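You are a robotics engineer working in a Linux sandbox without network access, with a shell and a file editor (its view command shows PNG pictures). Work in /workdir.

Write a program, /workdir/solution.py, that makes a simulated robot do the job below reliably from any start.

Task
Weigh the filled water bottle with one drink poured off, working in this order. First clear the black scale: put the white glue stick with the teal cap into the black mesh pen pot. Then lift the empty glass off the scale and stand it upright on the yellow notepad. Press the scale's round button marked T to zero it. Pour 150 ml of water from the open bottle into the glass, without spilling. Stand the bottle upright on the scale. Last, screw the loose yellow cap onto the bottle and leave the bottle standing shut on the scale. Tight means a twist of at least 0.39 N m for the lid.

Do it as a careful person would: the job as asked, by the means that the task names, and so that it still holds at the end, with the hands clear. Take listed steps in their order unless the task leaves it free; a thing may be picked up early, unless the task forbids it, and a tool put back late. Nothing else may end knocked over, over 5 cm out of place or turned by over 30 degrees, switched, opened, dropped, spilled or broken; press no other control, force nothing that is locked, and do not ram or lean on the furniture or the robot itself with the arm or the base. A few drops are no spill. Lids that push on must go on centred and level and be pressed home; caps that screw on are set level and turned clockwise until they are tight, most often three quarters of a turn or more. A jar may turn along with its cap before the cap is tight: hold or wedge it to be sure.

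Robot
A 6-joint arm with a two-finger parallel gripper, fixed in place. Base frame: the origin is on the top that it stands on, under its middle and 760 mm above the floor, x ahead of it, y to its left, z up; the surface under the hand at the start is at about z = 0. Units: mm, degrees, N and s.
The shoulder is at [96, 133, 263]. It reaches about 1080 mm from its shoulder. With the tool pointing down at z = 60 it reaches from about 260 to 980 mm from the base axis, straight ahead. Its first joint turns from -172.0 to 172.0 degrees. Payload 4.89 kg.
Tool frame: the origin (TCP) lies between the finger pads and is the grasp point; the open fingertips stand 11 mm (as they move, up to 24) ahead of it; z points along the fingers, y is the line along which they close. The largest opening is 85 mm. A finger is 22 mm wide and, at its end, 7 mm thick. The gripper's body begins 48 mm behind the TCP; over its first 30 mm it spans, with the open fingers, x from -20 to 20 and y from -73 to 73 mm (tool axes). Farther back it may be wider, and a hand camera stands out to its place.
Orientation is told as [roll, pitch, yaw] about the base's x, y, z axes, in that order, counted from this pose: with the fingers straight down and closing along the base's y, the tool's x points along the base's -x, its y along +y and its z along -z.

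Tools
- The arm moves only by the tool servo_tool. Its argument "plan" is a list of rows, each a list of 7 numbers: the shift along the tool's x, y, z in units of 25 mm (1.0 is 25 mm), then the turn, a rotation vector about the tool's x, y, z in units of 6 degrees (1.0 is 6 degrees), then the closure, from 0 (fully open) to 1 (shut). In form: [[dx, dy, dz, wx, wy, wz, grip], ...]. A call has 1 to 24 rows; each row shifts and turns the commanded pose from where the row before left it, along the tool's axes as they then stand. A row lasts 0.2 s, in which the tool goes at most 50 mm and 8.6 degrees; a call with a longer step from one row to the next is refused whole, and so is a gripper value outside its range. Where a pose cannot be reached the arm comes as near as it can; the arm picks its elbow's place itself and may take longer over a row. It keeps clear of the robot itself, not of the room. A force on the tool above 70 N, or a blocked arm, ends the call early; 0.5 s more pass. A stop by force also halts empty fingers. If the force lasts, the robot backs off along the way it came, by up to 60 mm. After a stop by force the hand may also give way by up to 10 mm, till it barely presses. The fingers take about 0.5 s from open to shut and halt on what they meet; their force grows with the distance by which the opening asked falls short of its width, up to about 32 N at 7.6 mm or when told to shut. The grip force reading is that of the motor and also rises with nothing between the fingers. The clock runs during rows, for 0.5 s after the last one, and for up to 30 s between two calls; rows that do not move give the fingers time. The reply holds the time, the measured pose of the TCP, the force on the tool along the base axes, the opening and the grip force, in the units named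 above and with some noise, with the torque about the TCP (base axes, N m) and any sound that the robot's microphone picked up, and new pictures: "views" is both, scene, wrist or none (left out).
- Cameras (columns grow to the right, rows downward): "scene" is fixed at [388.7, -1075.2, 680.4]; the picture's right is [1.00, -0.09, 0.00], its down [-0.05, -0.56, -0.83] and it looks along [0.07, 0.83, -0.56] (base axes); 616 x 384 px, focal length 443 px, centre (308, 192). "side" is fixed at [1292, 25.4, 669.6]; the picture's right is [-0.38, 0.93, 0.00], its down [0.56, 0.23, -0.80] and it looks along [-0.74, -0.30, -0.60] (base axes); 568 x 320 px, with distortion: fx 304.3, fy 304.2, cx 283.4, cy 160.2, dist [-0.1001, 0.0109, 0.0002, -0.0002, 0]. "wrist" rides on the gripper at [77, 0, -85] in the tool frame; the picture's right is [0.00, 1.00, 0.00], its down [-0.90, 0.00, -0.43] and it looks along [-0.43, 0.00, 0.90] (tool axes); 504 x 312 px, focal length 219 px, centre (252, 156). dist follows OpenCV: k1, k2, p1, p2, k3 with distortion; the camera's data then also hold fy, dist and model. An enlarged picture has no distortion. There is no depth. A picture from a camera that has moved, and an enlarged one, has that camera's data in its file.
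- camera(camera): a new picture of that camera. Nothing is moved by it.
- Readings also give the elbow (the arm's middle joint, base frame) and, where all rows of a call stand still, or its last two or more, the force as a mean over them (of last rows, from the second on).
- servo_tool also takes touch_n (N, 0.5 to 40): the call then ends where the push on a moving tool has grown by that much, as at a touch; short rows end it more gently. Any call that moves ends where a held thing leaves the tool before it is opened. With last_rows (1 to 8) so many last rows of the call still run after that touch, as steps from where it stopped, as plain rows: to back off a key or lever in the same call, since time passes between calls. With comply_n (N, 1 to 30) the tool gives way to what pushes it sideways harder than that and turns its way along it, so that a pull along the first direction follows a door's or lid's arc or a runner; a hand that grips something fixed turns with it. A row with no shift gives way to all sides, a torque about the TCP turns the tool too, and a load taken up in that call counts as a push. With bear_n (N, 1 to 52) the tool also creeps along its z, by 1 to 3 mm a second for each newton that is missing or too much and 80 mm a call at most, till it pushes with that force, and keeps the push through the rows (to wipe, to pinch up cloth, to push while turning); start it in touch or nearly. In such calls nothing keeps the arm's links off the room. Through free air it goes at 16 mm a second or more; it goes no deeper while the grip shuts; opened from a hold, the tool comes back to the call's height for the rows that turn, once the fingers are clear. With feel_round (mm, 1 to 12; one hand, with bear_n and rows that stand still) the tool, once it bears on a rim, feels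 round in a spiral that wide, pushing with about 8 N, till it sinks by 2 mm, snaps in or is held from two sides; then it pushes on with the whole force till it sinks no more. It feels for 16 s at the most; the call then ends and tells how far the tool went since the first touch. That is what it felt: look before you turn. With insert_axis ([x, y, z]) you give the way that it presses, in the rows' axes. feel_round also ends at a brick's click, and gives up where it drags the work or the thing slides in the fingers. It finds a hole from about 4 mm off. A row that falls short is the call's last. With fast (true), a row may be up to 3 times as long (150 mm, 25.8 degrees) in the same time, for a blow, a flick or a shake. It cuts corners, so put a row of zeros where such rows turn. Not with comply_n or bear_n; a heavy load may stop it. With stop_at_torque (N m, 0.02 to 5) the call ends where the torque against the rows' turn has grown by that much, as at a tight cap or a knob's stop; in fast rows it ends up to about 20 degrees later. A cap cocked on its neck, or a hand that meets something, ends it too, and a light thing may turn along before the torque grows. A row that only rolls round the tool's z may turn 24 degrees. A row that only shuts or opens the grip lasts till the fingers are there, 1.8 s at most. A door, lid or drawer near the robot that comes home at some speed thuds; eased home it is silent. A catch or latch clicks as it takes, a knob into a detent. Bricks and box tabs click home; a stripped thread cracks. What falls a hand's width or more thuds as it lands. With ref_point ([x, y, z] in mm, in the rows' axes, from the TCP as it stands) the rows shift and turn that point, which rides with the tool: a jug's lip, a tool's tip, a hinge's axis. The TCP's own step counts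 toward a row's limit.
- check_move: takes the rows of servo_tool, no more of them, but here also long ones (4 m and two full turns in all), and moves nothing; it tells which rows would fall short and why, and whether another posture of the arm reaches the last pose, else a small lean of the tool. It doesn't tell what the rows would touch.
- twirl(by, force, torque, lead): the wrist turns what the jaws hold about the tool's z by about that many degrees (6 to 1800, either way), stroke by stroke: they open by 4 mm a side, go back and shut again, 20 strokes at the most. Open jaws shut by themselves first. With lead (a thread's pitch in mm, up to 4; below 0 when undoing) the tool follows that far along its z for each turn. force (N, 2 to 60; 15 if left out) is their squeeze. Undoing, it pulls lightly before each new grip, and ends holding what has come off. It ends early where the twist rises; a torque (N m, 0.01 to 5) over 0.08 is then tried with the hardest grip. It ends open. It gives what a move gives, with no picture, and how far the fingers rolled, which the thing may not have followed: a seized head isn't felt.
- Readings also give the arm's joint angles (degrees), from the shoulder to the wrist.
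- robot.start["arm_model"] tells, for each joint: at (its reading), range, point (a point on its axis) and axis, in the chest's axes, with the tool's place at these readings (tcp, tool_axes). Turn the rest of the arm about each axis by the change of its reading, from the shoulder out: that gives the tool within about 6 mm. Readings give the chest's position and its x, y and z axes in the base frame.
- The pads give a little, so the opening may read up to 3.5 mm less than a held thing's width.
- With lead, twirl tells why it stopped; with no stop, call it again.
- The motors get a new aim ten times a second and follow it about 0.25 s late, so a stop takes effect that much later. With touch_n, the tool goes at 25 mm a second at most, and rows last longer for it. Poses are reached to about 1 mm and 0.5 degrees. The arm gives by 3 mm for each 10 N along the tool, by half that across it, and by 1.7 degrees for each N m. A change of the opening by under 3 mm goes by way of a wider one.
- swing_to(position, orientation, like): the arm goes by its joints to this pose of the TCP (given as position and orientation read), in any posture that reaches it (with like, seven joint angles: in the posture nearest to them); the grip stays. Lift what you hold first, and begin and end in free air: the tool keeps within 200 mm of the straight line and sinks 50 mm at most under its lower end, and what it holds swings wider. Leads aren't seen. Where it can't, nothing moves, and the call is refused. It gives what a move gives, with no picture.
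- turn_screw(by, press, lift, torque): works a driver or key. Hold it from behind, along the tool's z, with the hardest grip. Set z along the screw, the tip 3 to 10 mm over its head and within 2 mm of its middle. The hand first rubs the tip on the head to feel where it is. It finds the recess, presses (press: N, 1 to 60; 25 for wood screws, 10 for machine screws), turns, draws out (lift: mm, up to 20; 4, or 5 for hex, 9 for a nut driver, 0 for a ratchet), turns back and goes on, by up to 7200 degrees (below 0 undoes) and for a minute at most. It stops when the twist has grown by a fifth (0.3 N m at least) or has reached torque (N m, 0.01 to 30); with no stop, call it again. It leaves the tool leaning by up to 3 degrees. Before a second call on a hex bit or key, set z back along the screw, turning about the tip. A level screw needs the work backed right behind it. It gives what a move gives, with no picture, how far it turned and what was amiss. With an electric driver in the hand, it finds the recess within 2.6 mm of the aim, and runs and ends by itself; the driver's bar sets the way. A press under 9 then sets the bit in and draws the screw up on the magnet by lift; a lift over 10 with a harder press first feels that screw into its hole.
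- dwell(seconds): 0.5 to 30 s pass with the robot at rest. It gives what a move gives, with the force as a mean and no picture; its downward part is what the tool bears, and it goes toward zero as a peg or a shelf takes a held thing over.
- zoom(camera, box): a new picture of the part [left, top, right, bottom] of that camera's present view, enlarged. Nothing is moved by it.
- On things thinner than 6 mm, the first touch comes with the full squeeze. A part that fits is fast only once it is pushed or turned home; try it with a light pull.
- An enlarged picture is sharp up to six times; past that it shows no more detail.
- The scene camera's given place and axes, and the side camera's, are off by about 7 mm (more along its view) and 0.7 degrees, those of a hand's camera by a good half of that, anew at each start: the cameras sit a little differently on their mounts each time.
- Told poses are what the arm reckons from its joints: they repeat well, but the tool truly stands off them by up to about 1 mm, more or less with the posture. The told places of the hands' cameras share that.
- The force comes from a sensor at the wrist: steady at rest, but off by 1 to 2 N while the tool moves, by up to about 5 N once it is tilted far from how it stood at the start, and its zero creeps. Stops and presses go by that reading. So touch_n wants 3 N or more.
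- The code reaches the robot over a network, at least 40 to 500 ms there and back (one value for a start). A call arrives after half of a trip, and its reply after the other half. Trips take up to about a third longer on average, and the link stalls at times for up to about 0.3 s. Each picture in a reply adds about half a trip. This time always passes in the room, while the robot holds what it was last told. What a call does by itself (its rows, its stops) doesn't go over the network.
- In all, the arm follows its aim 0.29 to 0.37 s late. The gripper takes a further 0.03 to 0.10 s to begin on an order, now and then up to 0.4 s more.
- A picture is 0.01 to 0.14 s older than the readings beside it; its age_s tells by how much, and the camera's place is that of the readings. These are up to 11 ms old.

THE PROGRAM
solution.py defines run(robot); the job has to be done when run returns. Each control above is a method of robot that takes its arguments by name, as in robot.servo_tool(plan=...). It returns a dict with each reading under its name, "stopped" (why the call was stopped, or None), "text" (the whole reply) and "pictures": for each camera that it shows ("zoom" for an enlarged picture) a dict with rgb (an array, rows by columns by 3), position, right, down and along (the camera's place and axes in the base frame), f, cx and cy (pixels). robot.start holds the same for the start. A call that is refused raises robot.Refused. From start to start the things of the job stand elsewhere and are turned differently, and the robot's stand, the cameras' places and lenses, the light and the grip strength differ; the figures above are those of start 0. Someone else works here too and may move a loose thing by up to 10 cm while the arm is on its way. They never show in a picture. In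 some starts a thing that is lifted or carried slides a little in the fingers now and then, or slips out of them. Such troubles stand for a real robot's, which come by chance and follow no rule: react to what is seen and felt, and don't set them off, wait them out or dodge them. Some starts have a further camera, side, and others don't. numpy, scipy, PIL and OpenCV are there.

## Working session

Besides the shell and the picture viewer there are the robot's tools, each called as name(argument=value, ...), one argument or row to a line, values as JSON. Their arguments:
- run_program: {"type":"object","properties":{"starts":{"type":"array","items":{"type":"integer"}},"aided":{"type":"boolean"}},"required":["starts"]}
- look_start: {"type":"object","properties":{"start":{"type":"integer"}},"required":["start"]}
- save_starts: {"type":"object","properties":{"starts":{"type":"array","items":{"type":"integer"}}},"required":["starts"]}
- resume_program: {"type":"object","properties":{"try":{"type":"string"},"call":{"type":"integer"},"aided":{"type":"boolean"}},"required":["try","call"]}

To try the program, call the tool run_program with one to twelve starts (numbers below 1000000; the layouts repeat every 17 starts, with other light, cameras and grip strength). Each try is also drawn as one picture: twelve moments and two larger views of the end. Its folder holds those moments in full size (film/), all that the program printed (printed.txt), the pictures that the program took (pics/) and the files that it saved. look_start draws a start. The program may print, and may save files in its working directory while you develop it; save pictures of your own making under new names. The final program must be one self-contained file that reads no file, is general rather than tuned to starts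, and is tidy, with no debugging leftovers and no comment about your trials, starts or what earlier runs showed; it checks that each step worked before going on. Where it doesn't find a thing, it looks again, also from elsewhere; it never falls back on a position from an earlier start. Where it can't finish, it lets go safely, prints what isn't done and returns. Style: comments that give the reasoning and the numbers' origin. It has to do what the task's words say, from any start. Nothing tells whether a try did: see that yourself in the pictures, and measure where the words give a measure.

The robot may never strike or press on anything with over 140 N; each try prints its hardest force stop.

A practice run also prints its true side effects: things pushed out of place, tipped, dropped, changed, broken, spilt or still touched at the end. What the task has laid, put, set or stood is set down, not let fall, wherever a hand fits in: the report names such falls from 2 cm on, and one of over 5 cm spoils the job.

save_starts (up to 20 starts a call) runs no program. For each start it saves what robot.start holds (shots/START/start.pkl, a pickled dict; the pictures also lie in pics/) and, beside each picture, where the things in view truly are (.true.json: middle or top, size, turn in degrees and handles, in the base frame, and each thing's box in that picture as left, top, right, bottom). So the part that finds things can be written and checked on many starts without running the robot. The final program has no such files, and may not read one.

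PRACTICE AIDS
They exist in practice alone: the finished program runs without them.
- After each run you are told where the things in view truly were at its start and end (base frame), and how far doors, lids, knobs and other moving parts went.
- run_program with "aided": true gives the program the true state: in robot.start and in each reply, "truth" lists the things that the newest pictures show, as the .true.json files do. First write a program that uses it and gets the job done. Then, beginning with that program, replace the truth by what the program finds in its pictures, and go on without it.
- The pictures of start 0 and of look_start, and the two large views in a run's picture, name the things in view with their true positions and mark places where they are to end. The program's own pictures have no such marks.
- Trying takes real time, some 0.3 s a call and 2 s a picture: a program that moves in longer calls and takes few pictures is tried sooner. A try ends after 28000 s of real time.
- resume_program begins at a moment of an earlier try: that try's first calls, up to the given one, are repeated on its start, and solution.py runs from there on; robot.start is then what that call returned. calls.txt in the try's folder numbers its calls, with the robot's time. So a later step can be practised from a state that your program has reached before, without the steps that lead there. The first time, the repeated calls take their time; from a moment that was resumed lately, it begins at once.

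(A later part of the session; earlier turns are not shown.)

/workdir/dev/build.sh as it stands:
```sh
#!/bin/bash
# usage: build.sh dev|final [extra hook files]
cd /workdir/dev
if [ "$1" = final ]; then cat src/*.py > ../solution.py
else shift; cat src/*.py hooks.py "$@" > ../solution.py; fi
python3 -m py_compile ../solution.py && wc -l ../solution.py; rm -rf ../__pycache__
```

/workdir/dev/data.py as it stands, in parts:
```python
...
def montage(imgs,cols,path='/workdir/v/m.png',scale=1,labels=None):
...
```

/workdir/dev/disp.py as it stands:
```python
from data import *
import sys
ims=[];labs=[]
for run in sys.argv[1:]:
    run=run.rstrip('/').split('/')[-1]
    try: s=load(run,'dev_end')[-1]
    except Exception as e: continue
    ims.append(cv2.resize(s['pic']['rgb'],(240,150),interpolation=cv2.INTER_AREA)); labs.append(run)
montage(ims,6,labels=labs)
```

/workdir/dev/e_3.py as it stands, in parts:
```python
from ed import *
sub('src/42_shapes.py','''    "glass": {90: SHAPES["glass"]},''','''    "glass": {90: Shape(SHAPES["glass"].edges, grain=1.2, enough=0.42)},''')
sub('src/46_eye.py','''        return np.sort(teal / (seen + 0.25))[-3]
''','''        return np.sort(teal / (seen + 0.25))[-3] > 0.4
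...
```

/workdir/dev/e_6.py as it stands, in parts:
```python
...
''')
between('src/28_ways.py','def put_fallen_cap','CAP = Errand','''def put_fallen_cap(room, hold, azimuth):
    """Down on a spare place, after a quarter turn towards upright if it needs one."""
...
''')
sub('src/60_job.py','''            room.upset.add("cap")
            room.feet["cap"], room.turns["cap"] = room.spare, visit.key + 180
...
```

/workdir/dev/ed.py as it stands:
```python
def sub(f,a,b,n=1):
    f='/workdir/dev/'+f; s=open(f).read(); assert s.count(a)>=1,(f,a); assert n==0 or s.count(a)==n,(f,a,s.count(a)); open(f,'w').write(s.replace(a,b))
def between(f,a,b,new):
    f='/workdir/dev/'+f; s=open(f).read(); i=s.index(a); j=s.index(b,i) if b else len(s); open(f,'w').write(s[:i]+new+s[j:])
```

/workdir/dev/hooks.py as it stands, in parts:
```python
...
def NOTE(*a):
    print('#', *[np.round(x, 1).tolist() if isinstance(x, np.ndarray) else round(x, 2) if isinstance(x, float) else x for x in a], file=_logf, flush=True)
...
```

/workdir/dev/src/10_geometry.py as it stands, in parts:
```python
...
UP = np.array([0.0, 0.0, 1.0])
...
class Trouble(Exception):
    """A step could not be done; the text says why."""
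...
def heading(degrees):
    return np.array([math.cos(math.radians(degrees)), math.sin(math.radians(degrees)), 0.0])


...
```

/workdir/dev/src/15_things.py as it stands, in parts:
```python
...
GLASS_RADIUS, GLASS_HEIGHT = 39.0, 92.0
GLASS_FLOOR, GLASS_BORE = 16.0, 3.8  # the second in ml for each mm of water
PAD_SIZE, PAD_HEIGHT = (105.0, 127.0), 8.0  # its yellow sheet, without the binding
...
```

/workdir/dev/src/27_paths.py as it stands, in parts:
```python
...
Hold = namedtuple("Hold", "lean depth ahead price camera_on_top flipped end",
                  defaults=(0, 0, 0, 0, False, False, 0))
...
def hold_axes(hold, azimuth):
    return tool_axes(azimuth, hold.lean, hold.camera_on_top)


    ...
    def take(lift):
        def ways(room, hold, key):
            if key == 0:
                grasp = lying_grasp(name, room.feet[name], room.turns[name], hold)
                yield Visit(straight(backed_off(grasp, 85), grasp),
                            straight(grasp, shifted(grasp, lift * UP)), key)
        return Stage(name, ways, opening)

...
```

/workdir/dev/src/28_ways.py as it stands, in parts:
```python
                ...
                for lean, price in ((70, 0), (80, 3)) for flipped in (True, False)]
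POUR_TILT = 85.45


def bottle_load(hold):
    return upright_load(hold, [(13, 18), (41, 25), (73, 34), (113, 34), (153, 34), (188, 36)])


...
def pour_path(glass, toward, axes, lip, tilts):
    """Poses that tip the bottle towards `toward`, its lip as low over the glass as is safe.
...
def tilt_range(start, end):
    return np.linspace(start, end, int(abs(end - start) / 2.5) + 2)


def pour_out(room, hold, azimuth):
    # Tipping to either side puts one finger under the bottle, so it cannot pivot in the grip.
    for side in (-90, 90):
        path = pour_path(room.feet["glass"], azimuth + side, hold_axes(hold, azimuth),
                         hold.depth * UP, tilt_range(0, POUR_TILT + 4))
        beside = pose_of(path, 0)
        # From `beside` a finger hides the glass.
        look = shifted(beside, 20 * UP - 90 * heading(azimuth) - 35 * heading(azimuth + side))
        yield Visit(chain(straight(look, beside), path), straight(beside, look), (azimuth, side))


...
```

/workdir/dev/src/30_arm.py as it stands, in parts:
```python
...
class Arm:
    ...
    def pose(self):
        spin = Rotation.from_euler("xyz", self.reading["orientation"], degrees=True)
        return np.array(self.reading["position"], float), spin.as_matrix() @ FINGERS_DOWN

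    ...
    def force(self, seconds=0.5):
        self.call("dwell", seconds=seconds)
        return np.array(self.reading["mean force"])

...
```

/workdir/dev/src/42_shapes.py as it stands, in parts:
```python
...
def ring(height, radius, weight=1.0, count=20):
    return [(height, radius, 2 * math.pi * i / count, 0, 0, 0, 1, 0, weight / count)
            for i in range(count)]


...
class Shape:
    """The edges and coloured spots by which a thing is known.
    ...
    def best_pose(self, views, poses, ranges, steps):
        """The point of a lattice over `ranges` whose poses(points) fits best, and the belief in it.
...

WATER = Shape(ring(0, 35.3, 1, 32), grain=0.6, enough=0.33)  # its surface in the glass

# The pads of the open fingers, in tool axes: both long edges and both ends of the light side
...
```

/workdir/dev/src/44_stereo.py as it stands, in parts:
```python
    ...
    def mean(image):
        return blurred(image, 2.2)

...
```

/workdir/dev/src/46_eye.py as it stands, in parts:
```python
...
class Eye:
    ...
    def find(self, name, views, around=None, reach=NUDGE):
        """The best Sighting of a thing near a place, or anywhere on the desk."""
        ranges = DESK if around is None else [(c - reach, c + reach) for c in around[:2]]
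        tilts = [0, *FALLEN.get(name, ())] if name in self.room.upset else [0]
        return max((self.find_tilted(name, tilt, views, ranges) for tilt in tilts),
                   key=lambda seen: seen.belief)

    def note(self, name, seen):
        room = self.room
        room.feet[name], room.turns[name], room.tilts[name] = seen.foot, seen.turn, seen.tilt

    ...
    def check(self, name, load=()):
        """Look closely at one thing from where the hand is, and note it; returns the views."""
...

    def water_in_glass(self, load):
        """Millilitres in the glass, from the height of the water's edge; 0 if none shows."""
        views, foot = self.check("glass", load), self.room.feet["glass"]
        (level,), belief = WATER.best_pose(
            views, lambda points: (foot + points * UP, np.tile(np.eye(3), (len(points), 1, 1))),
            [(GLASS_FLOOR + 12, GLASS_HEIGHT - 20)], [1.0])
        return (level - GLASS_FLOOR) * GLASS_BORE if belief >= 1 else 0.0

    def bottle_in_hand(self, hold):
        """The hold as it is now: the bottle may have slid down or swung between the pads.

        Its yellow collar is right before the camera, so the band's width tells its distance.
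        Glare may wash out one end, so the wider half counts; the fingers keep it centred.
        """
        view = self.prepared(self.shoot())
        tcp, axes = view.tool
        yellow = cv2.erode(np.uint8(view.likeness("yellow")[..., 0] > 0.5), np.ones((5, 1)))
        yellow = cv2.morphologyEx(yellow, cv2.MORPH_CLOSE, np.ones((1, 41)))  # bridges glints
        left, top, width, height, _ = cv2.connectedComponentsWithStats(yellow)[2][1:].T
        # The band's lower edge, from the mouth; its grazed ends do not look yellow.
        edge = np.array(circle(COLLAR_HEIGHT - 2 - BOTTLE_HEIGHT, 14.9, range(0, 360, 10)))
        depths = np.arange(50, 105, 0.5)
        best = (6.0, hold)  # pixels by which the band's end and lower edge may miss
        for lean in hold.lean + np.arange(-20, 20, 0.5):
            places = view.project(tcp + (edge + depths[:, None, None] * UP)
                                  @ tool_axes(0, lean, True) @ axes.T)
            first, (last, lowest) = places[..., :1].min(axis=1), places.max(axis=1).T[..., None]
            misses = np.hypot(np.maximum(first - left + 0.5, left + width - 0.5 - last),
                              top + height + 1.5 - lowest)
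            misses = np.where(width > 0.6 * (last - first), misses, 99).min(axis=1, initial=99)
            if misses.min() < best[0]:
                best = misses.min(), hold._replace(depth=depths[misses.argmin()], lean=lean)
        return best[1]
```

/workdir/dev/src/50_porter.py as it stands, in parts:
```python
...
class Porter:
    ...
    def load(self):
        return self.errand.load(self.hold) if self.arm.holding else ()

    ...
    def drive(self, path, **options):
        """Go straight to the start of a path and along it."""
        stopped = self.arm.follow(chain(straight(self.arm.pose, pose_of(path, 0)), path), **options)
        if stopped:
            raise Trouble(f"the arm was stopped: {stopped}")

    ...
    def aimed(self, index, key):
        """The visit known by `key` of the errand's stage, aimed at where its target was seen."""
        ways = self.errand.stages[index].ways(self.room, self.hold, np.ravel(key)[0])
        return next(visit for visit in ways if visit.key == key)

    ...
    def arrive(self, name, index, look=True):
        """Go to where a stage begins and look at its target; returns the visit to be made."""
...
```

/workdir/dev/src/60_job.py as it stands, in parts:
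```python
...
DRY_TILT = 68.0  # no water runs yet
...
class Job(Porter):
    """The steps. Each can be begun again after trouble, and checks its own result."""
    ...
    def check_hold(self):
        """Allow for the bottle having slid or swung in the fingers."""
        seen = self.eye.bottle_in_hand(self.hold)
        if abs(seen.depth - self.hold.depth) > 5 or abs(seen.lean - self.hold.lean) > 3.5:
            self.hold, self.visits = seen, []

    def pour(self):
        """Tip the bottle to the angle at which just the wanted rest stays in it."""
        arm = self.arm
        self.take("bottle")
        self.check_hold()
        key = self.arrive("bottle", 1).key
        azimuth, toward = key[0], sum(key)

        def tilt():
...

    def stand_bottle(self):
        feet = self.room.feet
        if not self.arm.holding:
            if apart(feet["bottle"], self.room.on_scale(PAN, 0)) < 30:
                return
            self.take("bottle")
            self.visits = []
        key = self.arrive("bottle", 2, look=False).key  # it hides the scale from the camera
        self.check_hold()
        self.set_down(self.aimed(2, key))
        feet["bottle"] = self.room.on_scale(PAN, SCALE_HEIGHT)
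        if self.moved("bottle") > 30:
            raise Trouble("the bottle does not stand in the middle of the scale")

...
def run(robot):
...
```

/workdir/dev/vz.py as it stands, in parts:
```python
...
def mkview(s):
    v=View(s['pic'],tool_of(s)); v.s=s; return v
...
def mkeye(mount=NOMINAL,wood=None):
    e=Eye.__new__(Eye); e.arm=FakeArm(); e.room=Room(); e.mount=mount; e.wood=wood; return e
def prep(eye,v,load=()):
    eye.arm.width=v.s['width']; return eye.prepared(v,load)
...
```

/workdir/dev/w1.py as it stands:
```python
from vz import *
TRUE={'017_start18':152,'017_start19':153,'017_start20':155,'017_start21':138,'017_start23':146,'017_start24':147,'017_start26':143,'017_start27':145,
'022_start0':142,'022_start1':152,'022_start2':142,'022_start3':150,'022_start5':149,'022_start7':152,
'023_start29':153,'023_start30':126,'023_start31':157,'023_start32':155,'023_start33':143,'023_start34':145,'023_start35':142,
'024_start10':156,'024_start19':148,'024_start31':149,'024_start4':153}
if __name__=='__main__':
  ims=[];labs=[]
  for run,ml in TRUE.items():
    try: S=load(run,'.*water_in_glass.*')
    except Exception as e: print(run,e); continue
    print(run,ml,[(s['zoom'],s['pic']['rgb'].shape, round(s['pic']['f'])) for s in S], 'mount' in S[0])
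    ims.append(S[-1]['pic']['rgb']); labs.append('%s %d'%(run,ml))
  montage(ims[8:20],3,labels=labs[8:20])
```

```bash
cd /workdir/dev; cat ed.py; cat > e_7.py <<'E'
from ed import *
sub('15_things.py','GLASS_FLOOR, GLASS_BORE = 16.0, 3.8  # the second in ml for each mm of water',
 'GLASS_FLOOR, GLASS_BORE = 14.4, 3.8  # the second in ml for each mm of water')
sub('42_shapes.py','''WATER = Shape(ring(0, 35.3, 1, 32), grain=0.6, enough=0.33)  # its surface in the glass
''','''# The glass's rim, and the far edge of the water under it. That edge is seen through the open
# mouth, so no glass bends the line of sight.
RIM = Shape(ring(GLASS_HEIGHT, 38.5, 1, 48), grain=0.9, enough=0.33)
WATER = Shape([(0, 35.3, angle, 0, 0, 0, 1, 0, 1 / 24)
               for angle in np.radians(np.linspace(125, 235, 24))], grain=0.6, enough=0.33)
''')
between('46_eye.py','    def water_in_glass(self, load):','    def bottle_in_hand(self, hold):','''    def water_in_glass(self, load):
        """Millilitres in the glass, from how far the water lies under the rim; 0 if none shows."""
        close, foot = self.check("glass", load)[-1:], self.room.feet["glass"]

        def upright(shifts):
            return foot + shifts, np.tile(np.eye(3), (len(shifts), 1, 1))

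        (x, y, _), _ = RIM.best_pose(close, upright, ((-2, 2), (-2, 2), (0, 0)), (1, 1, 0))
        # Lower than 30 mm the glass's floor shows, which would pass for water.
        level, belief = WATER.best_pose(close, lambda levels: upright((x, y, 0) + levels * UP),
                                        [(30, GLASS_HEIGHT - 15)], [1])
        return (level[0] - GLASS_FLOOR) * GLASS_BORE if belief >= 1 else 0.0

''')
between('60_job.py','    def pour(self):','    def stand_bottle(self):','''    def tip_out(self, key, aim):
        """Tip the bottle over the glass to `aim` degrees, let it run out, and right it again."""
        arm, azimuth, toward = self.arm, key[0], sum(key)

        def tilt():
            axis = arm.pose[1] @ hold_axes(self.hold, 0).T @ UP
            return math.degrees(math.atan2(axis @ heading(toward), axis[2]))

        def tip(end, spin):
            self.drive(pour_path(self.room.feet["glass"], toward, hold_axes(self.hold, azimuth),
                                 self.hold.depth * UP, tilt_range(max(tilt(), 0), end)),
                       speed=80, spin=spin)

        self.check_hold()
        try:
            tip(DRY_TILT - 5, 20)
            self.check_hold()
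            tip(DRY_TILT, 20)
            before = arm.force(1)[2]
            tip(aim - 1, 3)
            # The arm misses by up to half a degree, so the last degree is crept up on.
            for _ in range(4):
                arm.force(1)
                if tilt() > aim - 0.1:
                    break
                tip(0.3 * tilt() + 0.7 * aim, 2)
            arm.force(8)
            tip(DRY_TILT, 20)
            self.lighter += arm.force(1)[2] - before
        finally:
            tip(0, 20)
        self.drive(self.aimed(1, key).outward, speed=80)

    def pour(self):
        """The tilt alone decides how much stays in the bottle, so pouring anew does no harm.

        A bottle that sits askew in the fingers gives too little; it is then tipped farther.
        """
        self.take("bottle")
        self.check_hold()
        key, aim = self.arrive("bottle", 1).key, POUR_TILT
        for _ in range(3):
            self.tip_out(key, aim)
            water = self.eye.water_in_glass(self.load)
            # The drink weighs 1.5 N, but the creeping sensor only tells that something has run.
            if water > DRINK - 6 or (not water and self.lighter > 0.6):
                return
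            if water:
                aim = min(aim + (DRINK - water) / FLOW, STEEPEST_POUR)
        raise Trouble("the glass is not seen to hold its drink")

''')
sub('28_ways.py','POUR_TILT = 85.45\n','''# Tipped to POUR_TILT degrees, the bottle has lost DRINK ml of its 400; each degree more, FLOW ml.
DRINK, FLOW, POUR_TILT, STEEPEST_POUR = 150.0, 18.0, 85.45, 89.0
''')
sub('28_ways.py','tilt_range(0, POUR_TILT + 4)','tilt_range(0, STEEPEST_POUR)')
E
python3 e_7.py; grep -n "water\|dw seconds=8" ../runs/023_start30/log.txt | head; grep -n "STEP pour" -A75 ../runs/023_start30/log.txt | cut -c1-170 | tail -62
```

```text
def sub(f,a,b,n=1):
    f='/workdir/dev/'+f; s=open(f).read(); assert s.count(a)>=1,(f,a); assert n==0 or s.count(a)==n,(f,a,s.count(a)); open(f,'w').write(s.replace(a,b))
def between(f,a,b,new):
    f='/workdir/dev/'+f; s=open(f).read(); i=s.index(a); j=s.index(b,i) if b else len(s); open(f,'w').write(s[:i]+new+s[j:])
179:136 245.1 dw seconds=8  p 843.7,-229.3,128.8 o 87.9,4.1,-134.6 F 3.97,-4.09,-0.29 M 0.42,0.22,0.07 w 58.1 43.7
184:141 picture camera pour.water_in_glass.check
185:142 picture zoom pour.water_in_glass.check.enlarged
187:# water 126.14 lighter 0.71
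155-116 199.5 sv touch_n=5 14 p 249.9,-424.9,117.6 o 0.9,69.8,80.7 F 3.1,-2.4,1.9 M 0.39,0.14,-0.42 w 84.4 0.1
156-117 201.3 sv  1 p 250.2,-424.4,118.3 o 0.5,70,80.4 F 3.48,-2.12,2.3 M 0.39,0.13,-0.51 w 58.1 42.6
157-118 203.6 sv  8 p 249.3,-425.8,162.9 o 0.5,69.9,80.5 F 3.2,-2.6,-2.4 M 0.35,0.14,-0.47 w 58.1 42.6
158-119 picture camera pour.check_hold.bottle_in_hand
159-# in hand 95.0 70.5
160-120 208.8 sv  22 p 746.7,-236.2,185.6 o -0.9,70.2,159.5 F 2.5,-2.7,-2.4 M 0.22,0.33,0.28 w 58.1 43.9
161-121 picture camera pour.arrive.check
162-122 picture zoom pour.arrive.check.enlarged
163-# saw glass [873.9, -146.1, 8.0] belief 1.71
164-123 picture camera pour.check_hold.bottle_in_hand
165-# in hand 93.5 57.5
166-124 212.7 sv  14 p 840.8,-237,168.4 o 33.4,52.7,-172.5 F 2.8,-1.2,-2.7 M 0.23,0.28,-0.04 w 58.1 44.2
167-125 216.2 sv  14 p 839.2,-241.2,127.5 o 74.5,22.6,-145.6 F 3.9,-2.7,-1.4 M 0.57,0.28,-0.14 w 58.1 43.4
168-126 picture camera pour.check_hold.bottle_in_hand
169-# in hand 76.0 65.5
170-127 218.5 sv  7 p 844.3,-228.5,126.1 o 80.6,19.7,-136.2 F 3.9,-2.9,-1 M 0.58,0.33,-0.03 w 58.1 43.5
171-128 220.0 dw seconds=1  p 844.3,-228.6,126.1 o 80.6,19.7,-136.2 F 3.64,-3,-1.29 M 0.54,0.31,-0.02 w 58.1 44.1
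172-129 224.1 sv  17 p 843.3,-229.5,123.2 o 84.1,12.7,-135.2 F 4.2,-3.3,-1.9 M 0.51,0.18,-0.03 w 58.1 43.7
173-130 228.2 sv  17 p 843.7,-230,128.6 o 88,5,-134.6 F 3.8,-3.4,-1.3 M 0.45,0.19,0.02 w 58.1 43.7
174-131 229.8 dw seconds=1  p 843.7,-230,128.7 o 88,5,-134.6 F 3.9,-3.75,-1.13 M 0.43,0.19,-0.02 w 58.1 43.8
175-132 231.7 sv  6 p 843.7,-230.1,129 o 87.8,4.5,-134.6 F 3.8,-3.7,-0.6 M 0.47,0.25,0.02 w 58.1 43.6
176-133 233.3 dw seconds=1  p 843.7,-230.1,128.9 o 87.8,4.5,-134.6 F 4.04,-3.6,-0.55 M 0.44,0.23,0.02 w 58.1 43.9
177-134 235.0 sv  5 p 843.7,-229.3,128.8 o 87.9,4.1,-134.6 F 3.8,-3.8,-0.9 M 0.42,0.18,0.05 w 58.1 43.9
178-135 236.5 dw seconds=1  p 843.7,-229.3,128.8 o 87.9,4.1,-134.6 F 3.95,-3.81,-0.44 M 0.43,0.2,0.03 w 58.1 43.8
179-136 245.1 dw seconds=8  p 843.7,-229.3,128.8 o 87.9,4.1,-134.6 F 3.97,-4.09,-0.29 M 0.42,0.22,0.07 w 58.1 43.7
180-137 247.4 sv  8 p 843.4,-228.6,126.2 o 80.7,19.9,-136.2 F 4.1,-3.2,-0.7 M 0.47,0.26,-0.02 w 58.1 44.2
181-138 248.9 dw seconds=1  p 843.5,-228.5,126.3 o 80.7,19.9,-136.2 F 3.81,-3.17,-0.58 M 0.48,0.26,0 w 58.1 43.6
182-139 253.8 sv  21 p 841.3,-235,181.6 o 0.6,65.4,160.7 F 2.6,-1.8,-1 M 0.21,0.35,0.12 w 58.1 43.5
183-140 256.6 sv  10 p 744.6,-237.2,201.7 o -0.7,65.5,159.4 F 2.7,-2,-0.8 M 0.21,0.4,0.16 w 58.1 43.7
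184-141 picture camera pour.water_in_glass.check
185-142 picture zoom pour.water_in_glass.check.enlarged
186-# saw glass [873.4, -146.0, 8.0] belief 1.91
187-# water 126.14 lighter 0.71
188-# STEP stand_bottle cpu 44.96 MB 330
189-# plan bottle (np.float64(65.5), np.float64(76.0), 0, 0) [-40]
190-143 259.5 sv  8 p 649.8,-347,199.9 o -0.3,65.5,139.7 F 3.1,-1.8,-1.3 M 0.23,0.34,-0.05 w 58.1 43.7
191-144 picture camera stand_bottle.check_hold.bottle_in_hand
192-# in hand 79.0 63.5
193-145 261.1 sv  4 p 650.5,-347.4,185.8 o 0.7,65.3,140.6 F 3.2,-2.4,-0.9 M 0.29,0.37,0 w 58.1 43.3
194-146 263.6 sv touch_n=3.5 9 p 650.2,-346.9,163.1 o -0.3,65.6,139.7 F 3.3,-2.1,-0.8 M 0.29,0.39,-0.03 w 58.1 43.5
195-147 266.2 sv touch_n=3.5 14 p 650.2,-346.6,154.3 o -0.3,65.5,139.7 F 3.8,-1.9,-1.1 M 0.25,0.4,-0.08 w 58.1 44.2 | stopped in row 10: the force on the tool changed by 
196-# touch -0.7
197-148 267.3 sv  1 p 650.2,-346.6,154.3 o -0.3,65.6,139.7 F 3.17,-1.77,1.13 M 0.28,0.4,-0.08 w 84.4 0.0
198-149 272.2 sv  21 p 590.3,-297.1,320.3 o -0.3,65.5,139.7 F 3.4,-1.9,1.5 M 0.24,0.35,-0.05 w 84.4 0.0
199-150 picture camera stand_bottle.check
200-151 picture zoom stand_bottle.check.enlarged
201-# saw bottle [646.6, -341.0, 18.0] belief 1.98
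202-# STEP close_bottle cpu 45.27 MB 330
203-# plan cap (0, 0, 0, 0) [-80, 110]
204-152 274.1 sv  1 p 590.3,-297.1,320.2 o -0.3,65.5,139.7 F 3.33,-1.89,1.48 M 0.25,0.37,-0.07 w 51.7 0.2
205-153 276.8 sv  10 p 589.4,-208.6,542.8 o -63.4,85.2,121.7 F 1.9,-3.8,3 M 0.03,0.42,0.63 w 51.7 0.1
206-154 278.7 swing_to   p 487.2,-33.8,561.3 o -116.3,85,118.3 F -1.7,-4.5,3.6 M -0.39,0.27,0.29 w 51.7 0.0
207-155 283.6 sv  21 p 281.8,-342.5,136.4 o 0,0,-79.6 F -0.3,-0.5,0.2 M 0.05,-0.06,0.03 w 51.7 0.0
208-156 picture camera close_bottle.screw_cap.take_cap.take.begin.arrive.check
209-157 picture zoom close_bottle.screw_cap.take_cap.take.begin.arrive.check.enlarged
210-# saw cap [280.0, -340.2, 0.0] belief 2.08
211-158 286.1 sv  7 p 279.9,-340.8,60.9 o 0.1,0,-80.1 F -0.4,-0.1,0.6 M 0.03,-0.07,0.02 w 51.7 0.0
212-159 picture camera close_bottle.screw_cap.take_cap.take.check
213-160 picture zoom close_bottle.screw_cap.take_cap.take.check.enlarged
214-# saw cap [279.5, -340.1, 0.0] belief 2.0
215-161 288.0 sv  4 p 279.8,-339.3,57.6 o 0.1,0,-80.1 F -0.4,0.2,0.6 M -0.03,-0.06,0.02 w 51.7 0.0
216-162 290.7 sv touch_n=5 10 p 279,-340.9,25.6 o -0.5,0,-79.6 F -0.2,0,0.4 M -0.02,-0.01,0.03 w 51.7 0.1Traceback (most recent call last):
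  File "/workdir/dev/e_7.py", line 2, in <module>
    sub('15_things.py','GLASS_FLOOR, GLASS_BORE = 16.0, 3.8  # the second in ml for each mm of water',
    ~~~^^^^^^^^^^^^^^^^^^^^^^^^^^^^^^^^^^^^^^^^^^^^^^^^^^^^^^^^^^^^^^^^^^^^^^^^^^^^^^^^^^^^^^^^^^^^^^^
     'GLASS_FLOOR, GLASS_BORE = 14.4, 3.8  # the second in ml for each mm of water')
     ^^^^^^^^^^^^^^^^^^^^^^^^^^^^^^^^^^^^^^^^^^^^^^^^^^^^^^^^^^^^^^^^^^^^^^^^^^^^^^^
  File "/workdir/dev/ed.py", line 2, in sub
    f='/workdir/dev/'+f; s=open(f).read(); assert s.count(a)>=1,(f,a); assert n==0 or s.count(a)==n,(f,a,s.count(a)); open(f,'w').write(s.replace(a,b))
                           ~~~~^^^
FileNotFoundError: [Errno 2] No such file or directory: '/workdir/dev/15_things.py'
```

```bash
cd /workdir/dev; sed -i -E "s/^(sub|between)\('([0-9])/\1('src\/\2/" e_7.py; python3 e_7.py; cat > w5.py <<'E'
from w1 import *
E=[]
for run,ml in TRUE.items():
    S=load(run,'.*water_in_glass.*')[-2:]
    eye=mkeye(S[0]['mount'],S[0]['wood']); eye.room.feet=dict(S[0]['feet']); eye.room.turns=dict(S[0]['turns']); eye.room.tilts=dict(S[0].get('tilts',{}))
    hold=Hold(*S[0]['hold'][:6])
    V=[prep(eye,mkview(s),bottle_load(hold)) for s in S]
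    eye.note('glass',eye.find('glass',V,eye.room.feet['glass'],9)); eye.check=lambda *a: V
    E.append(eye.water_in_glass(())-ml)
print(np.round(E),np.mean(E),np.std(E))
E
python3 w5.py
```

```text
[-1. -6.  1. -0. -2. -2.  1.  2. -0.  2. -1. -1.  1.  2. -1. -3. -5.  3.  2. -1. -0.  3.  1. -1.  0.] -0.22996160000000146 2.14845135627257
```

```bash
cd /workdir/dev; cat > x4.py <<'E'
# injected pour deficit
def _pour(self, inner=Job.pour):
    global POUR_TILT
    if POUR_TILT > 85.4:
        POUR_TILT -= (0.6, 1.0, 1.6, 2.6)[round(float(self.arm.robot.start['pictures']['scene']['position'][0]) * 10) % 4]
        NOTE('POUR_TILT', POUR_TILT)
    inner(self)
Job.pour = _pour
E
./build.sh dev x4.py
```

```text
2025 ../solution.py
```

run_program(
  starts=[30,6,12,14,25,9],
  aided=true,
)

```text
start 30: the program ran to its end; ended at 470 s after 253 calls; force stops 0; side effects: none; picture: runs/025_start30/film.png
truly, at the start (base frame, mm): glue stick middle [672.0, -389.0, 67.0], turned 6.0 degrees; empty pen pot middle [954.0, -326.0, 49.0], turned 123.0 degrees; tumbler middle [614.0, -304.0, 64.0], turned 18.0 degrees; small notepad middle [875.0, -135.0, 4.0], turned 3.0 degrees; kitchen scale tare button middle [705.0, -451.0, 19.0], slid to -0.0 (shut 0.0, open 2.0); water bottle middle [249.0, -424.0, 107.0], turned 95.0 degrees; kitchen scale pan top [650.0, -347.0, 18.0], turned 0.0 degrees; lid middle [280.0, -340.0, 7.0], turned 0.0 degrees
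truly, at the end (base frame, mm): glue stick middle [954.0, -327.0, 53.0], turned 16.0 degrees; empty pen pot middle [954.0, -326.0, 49.0], turned 123.0 degrees; tumbler middle [875.0, -146.0, 54.0], turned 60.0 degrees; small notepad middle [875.0, -135.0, 4.0], turned 3.0 degrees; kitchen scale tare button middle [705.0, -451.0, 19.0], slid to -0.0 (shut 0.0, open 2.0); water bottle middle [650.0, -350.0, 125.0], turned 102.0 degrees; kitchen scale pan top [650.0, -347.0, 18.0], turned 0.0 degrees; lid middle [650.0, -350.0, 228.0], turned 134.0 degrees; kitchen scale middle [650.0, -365.0, 9.0], turned 0.0 degrees; well done stamp middle [460.0, -190.0, 35.0], turned 14.0 degrees
truly, parts that move: kitchen scale tare button slides from 0 (shut) to 2 (open) mm: -0 at the start, -0 to 1.6 on the way, -0 at the end; spray bottle trigger turns from 0 (shut) to 20 (open) degrees: -0 at the start, -0 to -0 on the way, -0 at the end; desk lamp switch slides from 0 (shut) to 2 (open) mm: -0 at the start, -0 to -0 on the way, -0 at the end
Trouble: what was held has left the fingers
All done.

start 6: the program ran to its end; ended at 420 s after 214 calls; force stops 0; side effects: none; picture: runs/025_start6/film.png
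truly, at the start (base frame, mm): glue stick middle [686.0, -390.0, 67.0], turned 101.0 degrees; empty pen pot middle [827.0, -421.0, 49.0], turned -88.0 degrees; tumbler middle [611.0, -298.0, 64.0], turned -114.0 degrees; small notepad middle [875.0, -135.0, 4.0], turned 3.0 degrees; kitchen scale tare button middle [705.0, -451.0, 19.0], slid to -0.0 (shut 0.0, open 2.0); water bottle middle [364.0, -293.0, 107.0], turned 138.0 degrees; kitchen scale pan top [650.0, -347.0, 18.0], turned 0.0 degrees; thank you stamp middle [465.0, -120.0, 35.0], turned -27.0 degrees; well done stamp middle [460.0, -190.0, 35.0], turned 14.0 degrees; purple flower stamp middle [421.0, -8.0, 26.0], turned 75.0 degrees; blank sheet middle [675.0, -85.0, 0.0], its own corners [[570.0, -233.0, 0.0], [780.0, -234.0, 0.0], [780.0, 63.0, 0.0], [570.0, 63.0, 0.0]], 100% lying open; lid of the green ink pad middle [350.0, -165.0, 10.0], turned -3.0 degrees; blue moon stamp middle [369.0, 8.0, 26.0], turned 50.0 degrees; green ink pad middle [348.0, -165.0, 6.0], turned -3.0 degrees; stamp tray middle [370.0, 0.0, 9.0], turned 0.0 degrees; orange sun stamp middle [317.0, -8.0, 26.0], turned 25.0 degrees
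truly, at the end (base frame, mm): glue stick middle [826.0, -419.0, 53.0], turned 101.0 degrees; empty pen pot middle [827.0, -421.0, 49.0], turned -88.0 degrees; tumbler middle [876.0, -146.0, 54.0], turned -64.0 degrees; small notepad middle [875.0, -135.0, 4.0], turned 3.0 degrees; kitchen scale tare button middle [705.0, -451.0, 19.0], slid to -0.0 (shut 0.0, open 2.0); water bottle middle [652.0, -346.0, 125.0], turned 105.0 degrees; kitchen scale pan top [650.0, -347.0, 18.0], turned 0.0 degrees; lid middle [652.0, -346.0, 228.0], turned 138.0 degrees; kitchen scale middle [650.0, -365.0, 9.0], turned 0.0 degrees; well done stamp middle [460.0, -190.0, 35.0], turned 14.0 degrees
truly, parts that move: kitchen scale tare button slides from 0 (shut) to 2 (open) mm: -0 at the start, -0 to 1.6 on the way, -0 at the end; spray bottle trigger turns from 0 (shut) to 20 (open) degrees: -0 at the start, -0 to -0 on the way, -0 at the end; desk lamp switch slides from 0 (shut) to 2 (open) mm: -0 at the start, -0 to -0 on the way, -0 at the end
All done.

start 12: the program ran to its end; ended at 421 s after 214 calls; force stops 0; side effects: none; picture: runs/025_start12/film.png
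truly, at the start (base frame, mm): glue stick middle [699.0, -387.0, 67.0], turned 37.0 degrees; empty pen pot middle [901.0, -438.0, 49.0], turned 16.0 degrees; tumbler middle [608.0, -382.0, 64.0], turned 152.0 degrees; small notepad middle [875.0, -135.0, 4.0], turned 3.0 degrees; kitchen scale tare button middle [705.0, -451.0, 19.0], slid to -0.0 (shut 0.0, open 2.0); water bottle middle [394.0, -463.0, 107.0], turned 140.0 degrees; kitchen scale pan top [650.0, -347.0, 18.0], turned 0.0 degrees; lid middle [280.0, -340.0, 7.0], turned 0.0 degrees
truly, at the end (base frame, mm): glue stick middle [900.0, -436.0, 53.0], turned 7.0 degrees; empty pen pot middle [901.0, -438.0, 49.0], turned 16.0 degrees; tumbler middle [877.0, -146.0, 54.0], turned -178.0 degrees; small notepad middle [875.0, -135.0, 4.0], turned 3.0 degrees; kitchen scale tare button middle [705.0, -451.0, 19.0], slid to -0.0 (shut 0.0, open 2.0); water bottle middle [651.0, -347.0, 125.0], turned 117.0 degrees; kitchen scale pan top [650.0, -347.0, 18.0], turned 0.0 degrees; lid middle [651.0, -347.0, 228.0], turned 138.0 degrees; kitchen scale middle [650.0, -365.0, 9.0], turned 0.0 degrees; well done stamp middle [460.0, -190.0, 35.0], turned 14.0 degrees
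truly, parts that move: kitchen scale tare button slides from 0 (shut) to 2 (open) mm: -0 at the start, -0 to 1.6 on the way, -0 at the end; desk lamp switch slides from 0 (shut) to 2 (open) mm: -0 at the start, -0 to -0 on the way, -0 at the end; spray bottle trigger turns from 0 (shut) to 20 (open) degrees: -0 at the start, -0 to -0 on the way, -0 at the end
All done.

start 14: the program ran to its end; ended at 398 s after 211 calls; force stops 0; side effects: none; picture: runs/025_start14/film.png
truly, at the start (base frame, mm): glue stick middle [625.0, -219.0, 67.0], turned 16.0 degrees; empty pen pot middle [1025.0, -347.0, 49.0], turned -91.0 degrees; tumbler middle [568.0, -319.0, 64.0], turned -13.0 degrees; small notepad middle [825.0, -85.0, 4.0], turned 3.0 degrees; kitchen scale tare button middle [655.0, -401.0, 19.0], slid to -0.0 (shut 0.0, open 2.0); water bottle middle [406.0, -395.0, 107.0], turned -162.0 degrees; kitchen scale pan top [600.0, -297.0, 18.0], turned 0.0 degrees; lid middle [230.0, -290.0, 7.0], turned 0.0 degrees; well done stamp middle [410.0, -140.0, 35.0], turned 14.0 degrees; kitchen scale middle [600.0, -315.0, 9.0], turned 0.0 degrees; lid of the green ink pad middle [300.0, -115.0, 10.0], turned -3.0 degrees; green ink pad middle [298.0, -115.0, 6.0], turned -3.0 degrees; thank you stamp middle [415.0, -70.0, 35.0], turned -27.0 degrees
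truly, at the end (base frame, mm): glue stick middle [1024.0, -346.0, 53.0], turned 45.0 degrees; empty pen pot middle [1025.0, -347.0, 49.0], turned -91.0 degrees; tumbler middle [826.0, -96.0, 54.0], turned 17.0 degrees; small notepad middle [825.0, -85.0, 4.0], turned 3.0 degrees; kitchen scale tare button middle [655.0, -401.0, 19.0], slid to -0.0 (shut 0.0, open 2.0); water bottle middle [601.0, -298.0, 125.0], turned -178.0 degrees; kitchen scale pan top [600.0, -297.0, 18.0], turned 0.0 degrees; lid middle [601.0, -298.0, 228.0], turned 136.0 degrees; kitchen scale middle [600.0, -315.0, 9.0], turned 0.0 degrees; well done stamp middle [410.0, -140.0, 35.0], turned 14.0 degrees
truly, parts that move: kitchen scale tare button slides from 0 (shut) to 2 (open) mm: -0 at the start, -0 to 1.5 on the way, -0 at the end; spray bottle trigger turns from 0 (shut) to 20 (open) degrees: -0 at the start, -0 to -0 on the way, -0 at the end; desk lamp switch slides from 0 (shut) to 2 (open) mm: -0 at the start, -0 to -0 on the way, -0 at the end
All done.

start 25: the program ran to its end; ended at 498 s after 230 calls; force stops 0; side effects: none; picture: runs/025_start25/film.png
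truly, at the start (base frame, mm): glue stick middle [671.0, -422.0, 67.0], turned -78.0 degrees; empty pen pot middle [821.0, -384.0, 49.0], turned -142.0 degrees; tumbler middle [629.0, -328.0, 64.0], turned 118.0 degrees; small notepad middle [976.0, -337.0, 4.0], turned 79.0 degrees; kitchen scale tare button middle [705.0, -451.0, 19.0], slid to -0.0 (shut 0.0, open 2.0); water bottle middle [508.0, -466.0, 107.0], turned 18.0 degrees; kitchen scale pan top [650.0, -347.0, 18.0], turned 0.0 degrees
truly, at the end (base frame, mm): glue stick middle [820.0, -383.0, 53.0], turned -67.0 degrees; empty pen pot middle [821.0, -384.0, 49.0], turned -142.0 degrees; tumbler middle [987.0, -338.0, 54.0], turned 125.0 degrees; small notepad middle [976.0, -337.0, 4.0], turned 79.0 degrees; kitchen scale tare button middle [705.0, -451.0, 19.0], slid to -0.0 (shut 0.0, open 2.0); water bottle middle [649.0, -346.0, 125.0], turned -19.0 degrees; kitchen scale pan top [650.0, -347.0, 18.0], turned 0.0 degrees; lid middle [649.0, -346.0, 228.0], turned 139.0 degrees; kitchen scale middle [650.0, -365.0, 9.0], turned 0.0 degrees; well done stamp middle [460.0, -190.0, 35.0], turned 14.0 degrees
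truly, parts that move: kitchen scale tare button slides from 0 (shut) to 2 (open) mm: -0 at the start, -0 to 1.5 on the way, -0 at the end; spray bottle trigger turns from 0 (shut) to 20 (open) degrees: -0 at the start, -0 to -0 on the way, -0 at the end; desk lamp switch slides from 0 (shut) to 2 (open) mm: -0 at the start, -0 to -0 on the way, -0 at the end
All done.

start 9: the program ran to its end; ended at 504 s after 257 calls; force stops 1, the hardest at 73 N; side effects: none; picture: runs/025_start9/film.png
truly, at the start (base frame, mm): glue stick middle [646.0, -350.0, 67.0], turned 53.0 degrees; empty pen pot middle [1051.0, -310.0, 49.0], turned 160.0 degrees; tumbler middle [562.0, -259.0, 64.0], turned -137.0 degrees; small notepad middle [825.0, -85.0, 4.0], turned 3.0 degrees; kitchen scale tare button middle [655.0, -401.0, 19.0], slid to -0.0 (shut 0.0, open 2.0); water bottle middle [437.0, -253.0, 107.0], turned -139.0 degrees; kitchen scale pan top [600.0, -297.0, 18.0], turned 0.0 degrees; thank you stamp middle [415.0, -70.0, 35.0], turned -27.0 degrees; well done stamp middle [410.0, -140.0, 35.0], turned 14.0 degrees; purple flower stamp middle [371.0, 42.0, 26.0], turned 75.0 degrees; blue moon stamp middle [319.0, 58.0, 26.0], turned 50.0 degrees; blank sheet middle [625.0, -35.0, 0.0], its own corners [[520.0, -183.0, 0.0], [730.0, -184.0, 0.0], [730.0, 113.0, 0.0], [520.0, 113.0, 0.0]], 100% lying open; lid of the green ink pad middle [300.0, -115.0, 10.0], turned -3.0 degrees; stamp tray middle [320.0, 50.0, 9.0], turned 0.0 degrees; green ink pad middle [298.0, -115.0, 6.0], turned -3.0 degrees; orange sun stamp middle [267.0, 42.0, 26.0], turned 25.0 degrees
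truly, at the end (base frame, mm): glue stick middle [1044.0, -311.0, 53.0], turned 24.0 degrees; empty pen pot middle [1051.0, -310.0, 49.0], turned 160.0 degrees; tumbler middle [827.0, -95.0, 54.0], turned -146.0 degrees; small notepad middle [825.0, -85.0, 4.0], turned 3.0 degrees; kitchen scale tare button middle [655.0, -401.0, 19.0], slid to -0.0 (shut 0.0, open 2.0); water bottle middle [602.0, -299.0, 125.0], turned 169.0 degrees; kitchen scale pan top [600.0, -297.0, 18.0], turned 0.0 degrees; lid middle [602.0, -299.0, 228.0], turned 138.0 degrees; kitchen scale middle [600.0, -315.0, 9.0], turned 0.0 degrees; well done stamp middle [410.0, -140.0, 35.0], turned 14.0 degrees
truly, parts that move: kitchen scale tare button slides from 0 (shut) to 2 (open) mm: -0 at the start, -0 to 1.5 on the way, -0 at the end; spray bottle trigger turns from 0 (shut) to 20 (open) degrees: -0 at the start, -0 to -0 on the way, -0 at the end; desk lamp switch slides from 0 (shut) to 2 (open) mm: -0 at the start, -0 to -0 on the way, -0 at the end
Trouble: the bottle did not come to rest on the scale
All done.
```

```bash
cd /workdir/dev; for d in ../runs/025*; do echo $d; grep -h "POUR_TILT\|# water" $d/log.txt | tr '\n' ' '; echo; done; python3 summ.py ../runs/025*; python3 disp.py ../runs/025*
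```

```text
../runs/025_start12
# POUR_TILT 84.85 # water 139.08 lighter 0.96 # water 147.46 lighter 0.78 
../runs/025_start14
# POUR_TILT 84.45 # water 131.14 lighter 0.95 # water 150.89 lighter 0.69 
../runs/025_start25
# POUR_TILT 82.85 # water 0.0 lighter 0.47 # water 98.27 lighter 0.34 # water 149.96 lighter 0.45 
../runs/025_start30
# POUR_TILT 84.45 # water 130.02 lighter 1.34 # water 150.91 lighter 1.25 
../runs/025_start6
# POUR_TILT 83.85 # water 107.05 lighter -0.03 # water 163.99 lighter -0.15 
../runs/025_start9
# POUR_TILT 84.45 # water 130.26 lighter 0.94 # water 159.98 lighter 0.89 
== ../runs/025_start12
   205 406.3 sv  8 p 649.7,-344.9,259.4 o 1.4,0.3,35.7 F 0.9,-1.6,1.7 M 0.15,0.04,-0.01 w 15.2 0.5 | stopped in row 8: the held thing left the tool; the commanded pose is now the measured one
    slid water bottle [-10.5   2.1   3.7] -> [-11.5   0.2   5.1] tilt 63
   touch -0.01 0.3 -0.2 -0.7 -0.27 | hand 95.5/70.5 96.0/70.0 96.5/70.0 95.5/70.5 96.5/70.0 96.0/70.0 | belief sca 1.36 pad 1.63 pot 1.61 bot 1.64 gla 1.64 sti 1.79 cap 1.81
   twist 0.27 0.37 0.47 0.46 | dw -3.26 -2.98 -2.47 -2.88 -2.44 -2.3 -1.82 -2.35 -2.01 -2.17 -2 | 212 420.4 
== ../runs/025_start14
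   202 384.9 sv  8 p 597.9,-296.5,259.3 o 0.9,0.6,31.3 F -0.5,0.6,-0.8 M -0.08,-0.06,0 w 15.1 0.1 | stopped in row 8: the held thing left the tool; the commanded pose is now the measured one
   touch -0.06 0.6 1.1 -0.6 0.13 | hand 95.5/69.0 96.0/68.5 96.0/68.5 96.0/68.5 96.0/68.5 96.0/68.5 | belief sca 1.36 pad 1.63 pot 1.71 bot 1.52 gla 1.77 sti 1.73 cap 1.81
   twist 0.25 0.17 0.39 0.48 0.47 | dw -3.2 -2.46 -2.48 -3.11 -2.25 -1.74 -3.06 -2.06 -2 | 209 397.4 
== ../runs/025_start25
   221 482.6 sv  8 p 645.6,-343.1,259.9 o 1.3,0.7,35.4 F -0.1,0.3,-0.1 M -0.03,-0.02,-0.03 w 15.1 0.1 | stopped in row 8: the held thing left the tool; the commanded pose is now the measured one
    slid water bottle [-11.9   0.3   0.9] -> [-16.6   0.2  -0.5] tilt 63
    slid water bottle [-17.7  -0.2  -0.3] -> [-16.9   0.    2.2] tilt 0
   touch 0.0 -2.2 2.2 0.8 0.23 | hand 94.5/81.0 94.5/81.5 95.0/80.5 94.5/81.5 91.5/72.0 92.5/71.0 91.5/72.0 90.0/70.0 | belief sca 1.32 pad 1.42 pot 1.64 bot 1.41 gla 1.60 sti 1.66 cap 1.75
   twist 0.19 0.29 0.45 0.43 | dw -2.41 -2.55 -2.34 -2.06 -1.94 -1.85 -2.19 -1.82 -1.8 -1.98 -1.41 -1.94 -1.39 -1.3 | 228 496.9 
== ../runs/025_start30
   69 123.0 sv  13 p 749.9,-226.4,144.8 o 0,-14.6,-27.5 F 1.3,-0.4,-0.4 M 0.05,0.18,0.01 w 0.0 31.5 | stopped in row 9: the held thing left the tool; the commanded pose is now the measured one
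   # TROUBLE Dropped what was held has left the fingers
   244 456.0 sv  8 p 647.5,-348.4,259.4 o 1.3,0.5,35.2 F 0.1,-0.2,1.2 M -0.02,-0.06,0.03 w 15.2 0.8 | stopped in row 8: the held thing left the tool; the commanded pose is now the measured one
    slid water bottle [-10.8   0.8   3.7] -> [-16.5   0.7   5. ] tilt 63
   touch 0.29 0.4 5.3 -0.8 -0.07 | hand 95.0/69.5 96.5/68.0 92.5/66.5 91.5/67.0 92.5/66.5 92.0/66.5 | belief sca 1.36 pad 1.35 pot 1.73 bot 1.66 gla 1.67 sti 1.73 cap 1.78
   twist 0.31 0.42 0.47 0.52 | dw -1.29 -0.77 -0.46 -0.16 0.18 0.05 0.02 -0.2 0.09 0.48 -0.07 | 251 469.9 
== ../runs/025_start6
   205 405.1 sv  8 p 648.7,-343.5,259.5 o 0.8,0.5,35.8 F -0.7,0.6,2 M -0.14,-0.19,-0.03 w 15.5 0.9 | stopped in row 8: the held thing left the tool; the commanded pose is now the measured one
   touch 0.4 1.1 1.0 -0.2 0.13 | hand 94.5/70.0 95.0/69.5 95.5/69.5 95.0/69.5 95.5/69.5 95.0/69.5 | belief sca 1.37 pad 1.64 pot 1.60 bot 1.30 gla 1.76 sti 1.67 cap 1.66
   twist 0.26 0.35 0.45 0.45 | dw -6.88 -7.6 -6.99 -6.79 -6.91 -5.32 -6.93 -6.93 -6.94 -5.96 -5.44 | 212 419.1 
== ../runs/025_start9
   # TROUBLE Trouble the bottle did not come to rest on the scale
    moved water bottle [439.0, -273.0, 109.0] -> [442.0, -285.0, 108.0] tilt 4 yaw -138.0 | after 152 318.1 sv  1 p 436.8,-252.8,160.6 o 0.8,68.9,-8
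    moved water bottle [442.0, -285.0, 108.0] -> [443.0, -292.0, 107.0] tilt 0 yaw -138.0 | after 153 321.1 sv  11 p 436.6,-336.1,192 o 0.7,69,-89.4
   248 489.8 sv  8 p 598.7,-297.3,259.9 o 1.2,0.8,37.3 F 0.4,0.7,-0.5 M -0.09,0.05,0.01 w 15.3 0.0 | stopped in row 8: the held thing left the tool; the commanded pose is now the measured one
    slid water bottle [-31.1  -0.2  10.4] -> [-35.4  -0.2  11. ] tilt 1
    slid water bottle [-34.9  -0.   10.7] -> [-41.9  -0.5  12.3] tilt 2
    slid water bottle [-42.1   0.3  11.9] -> [-10.9   0.4   5.5] tilt 1
   touch -0.03 0.7 -inf 42.3 1.4 0.2 0.43 | hand 73.0/69.0 72.5/69.0 68.0/72.0 72.5/64.5 65.0/68.0 53.0/61.0 94.5/70.0 | belief sca 1.35 pad 1.44 pot 1.68 bot 1.36 gla 1.54 sti 1.81 cap 1.74
   twist 0.28 0.37 0.46 0.47 | dw -5.01 -4.66 -3.6 -4.34 -4.07 -3.56 -3.77 -4.17 -3.57 -3.61 | 255 503.2 
```

View /workdir/v/m.png

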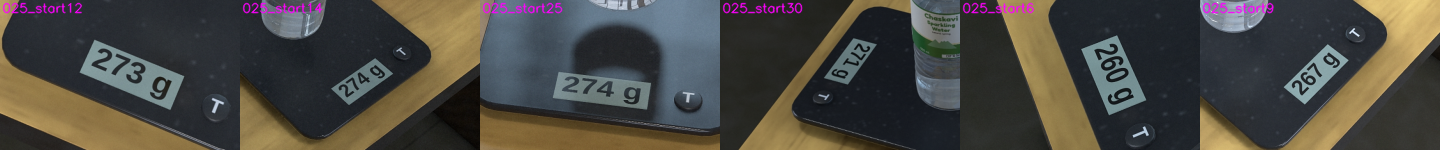

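```bash
cd /workdir/dev; grep -n "STEP pour" -A400 ../runs/025_start9/log.txt | grep -v "dw sec" | cut -c1-190 | sed -n '12,125p'
```

```text
(no output)
```

```bash
cd /workdir/dev; cat > w6.py <<'E'
from vz import *
S=load('025_start9','.*bottle_in_hand.*')
S2=load('025_start25','.*water_in_glass.*enlarged')
montage([s['pic']['rgb'] for s in S[:7]+S2[:2]],3,labels=[s['call'] for s in S[:7]+S2[:2]])
E
python3 w6.py
```

```text
(no output)
```

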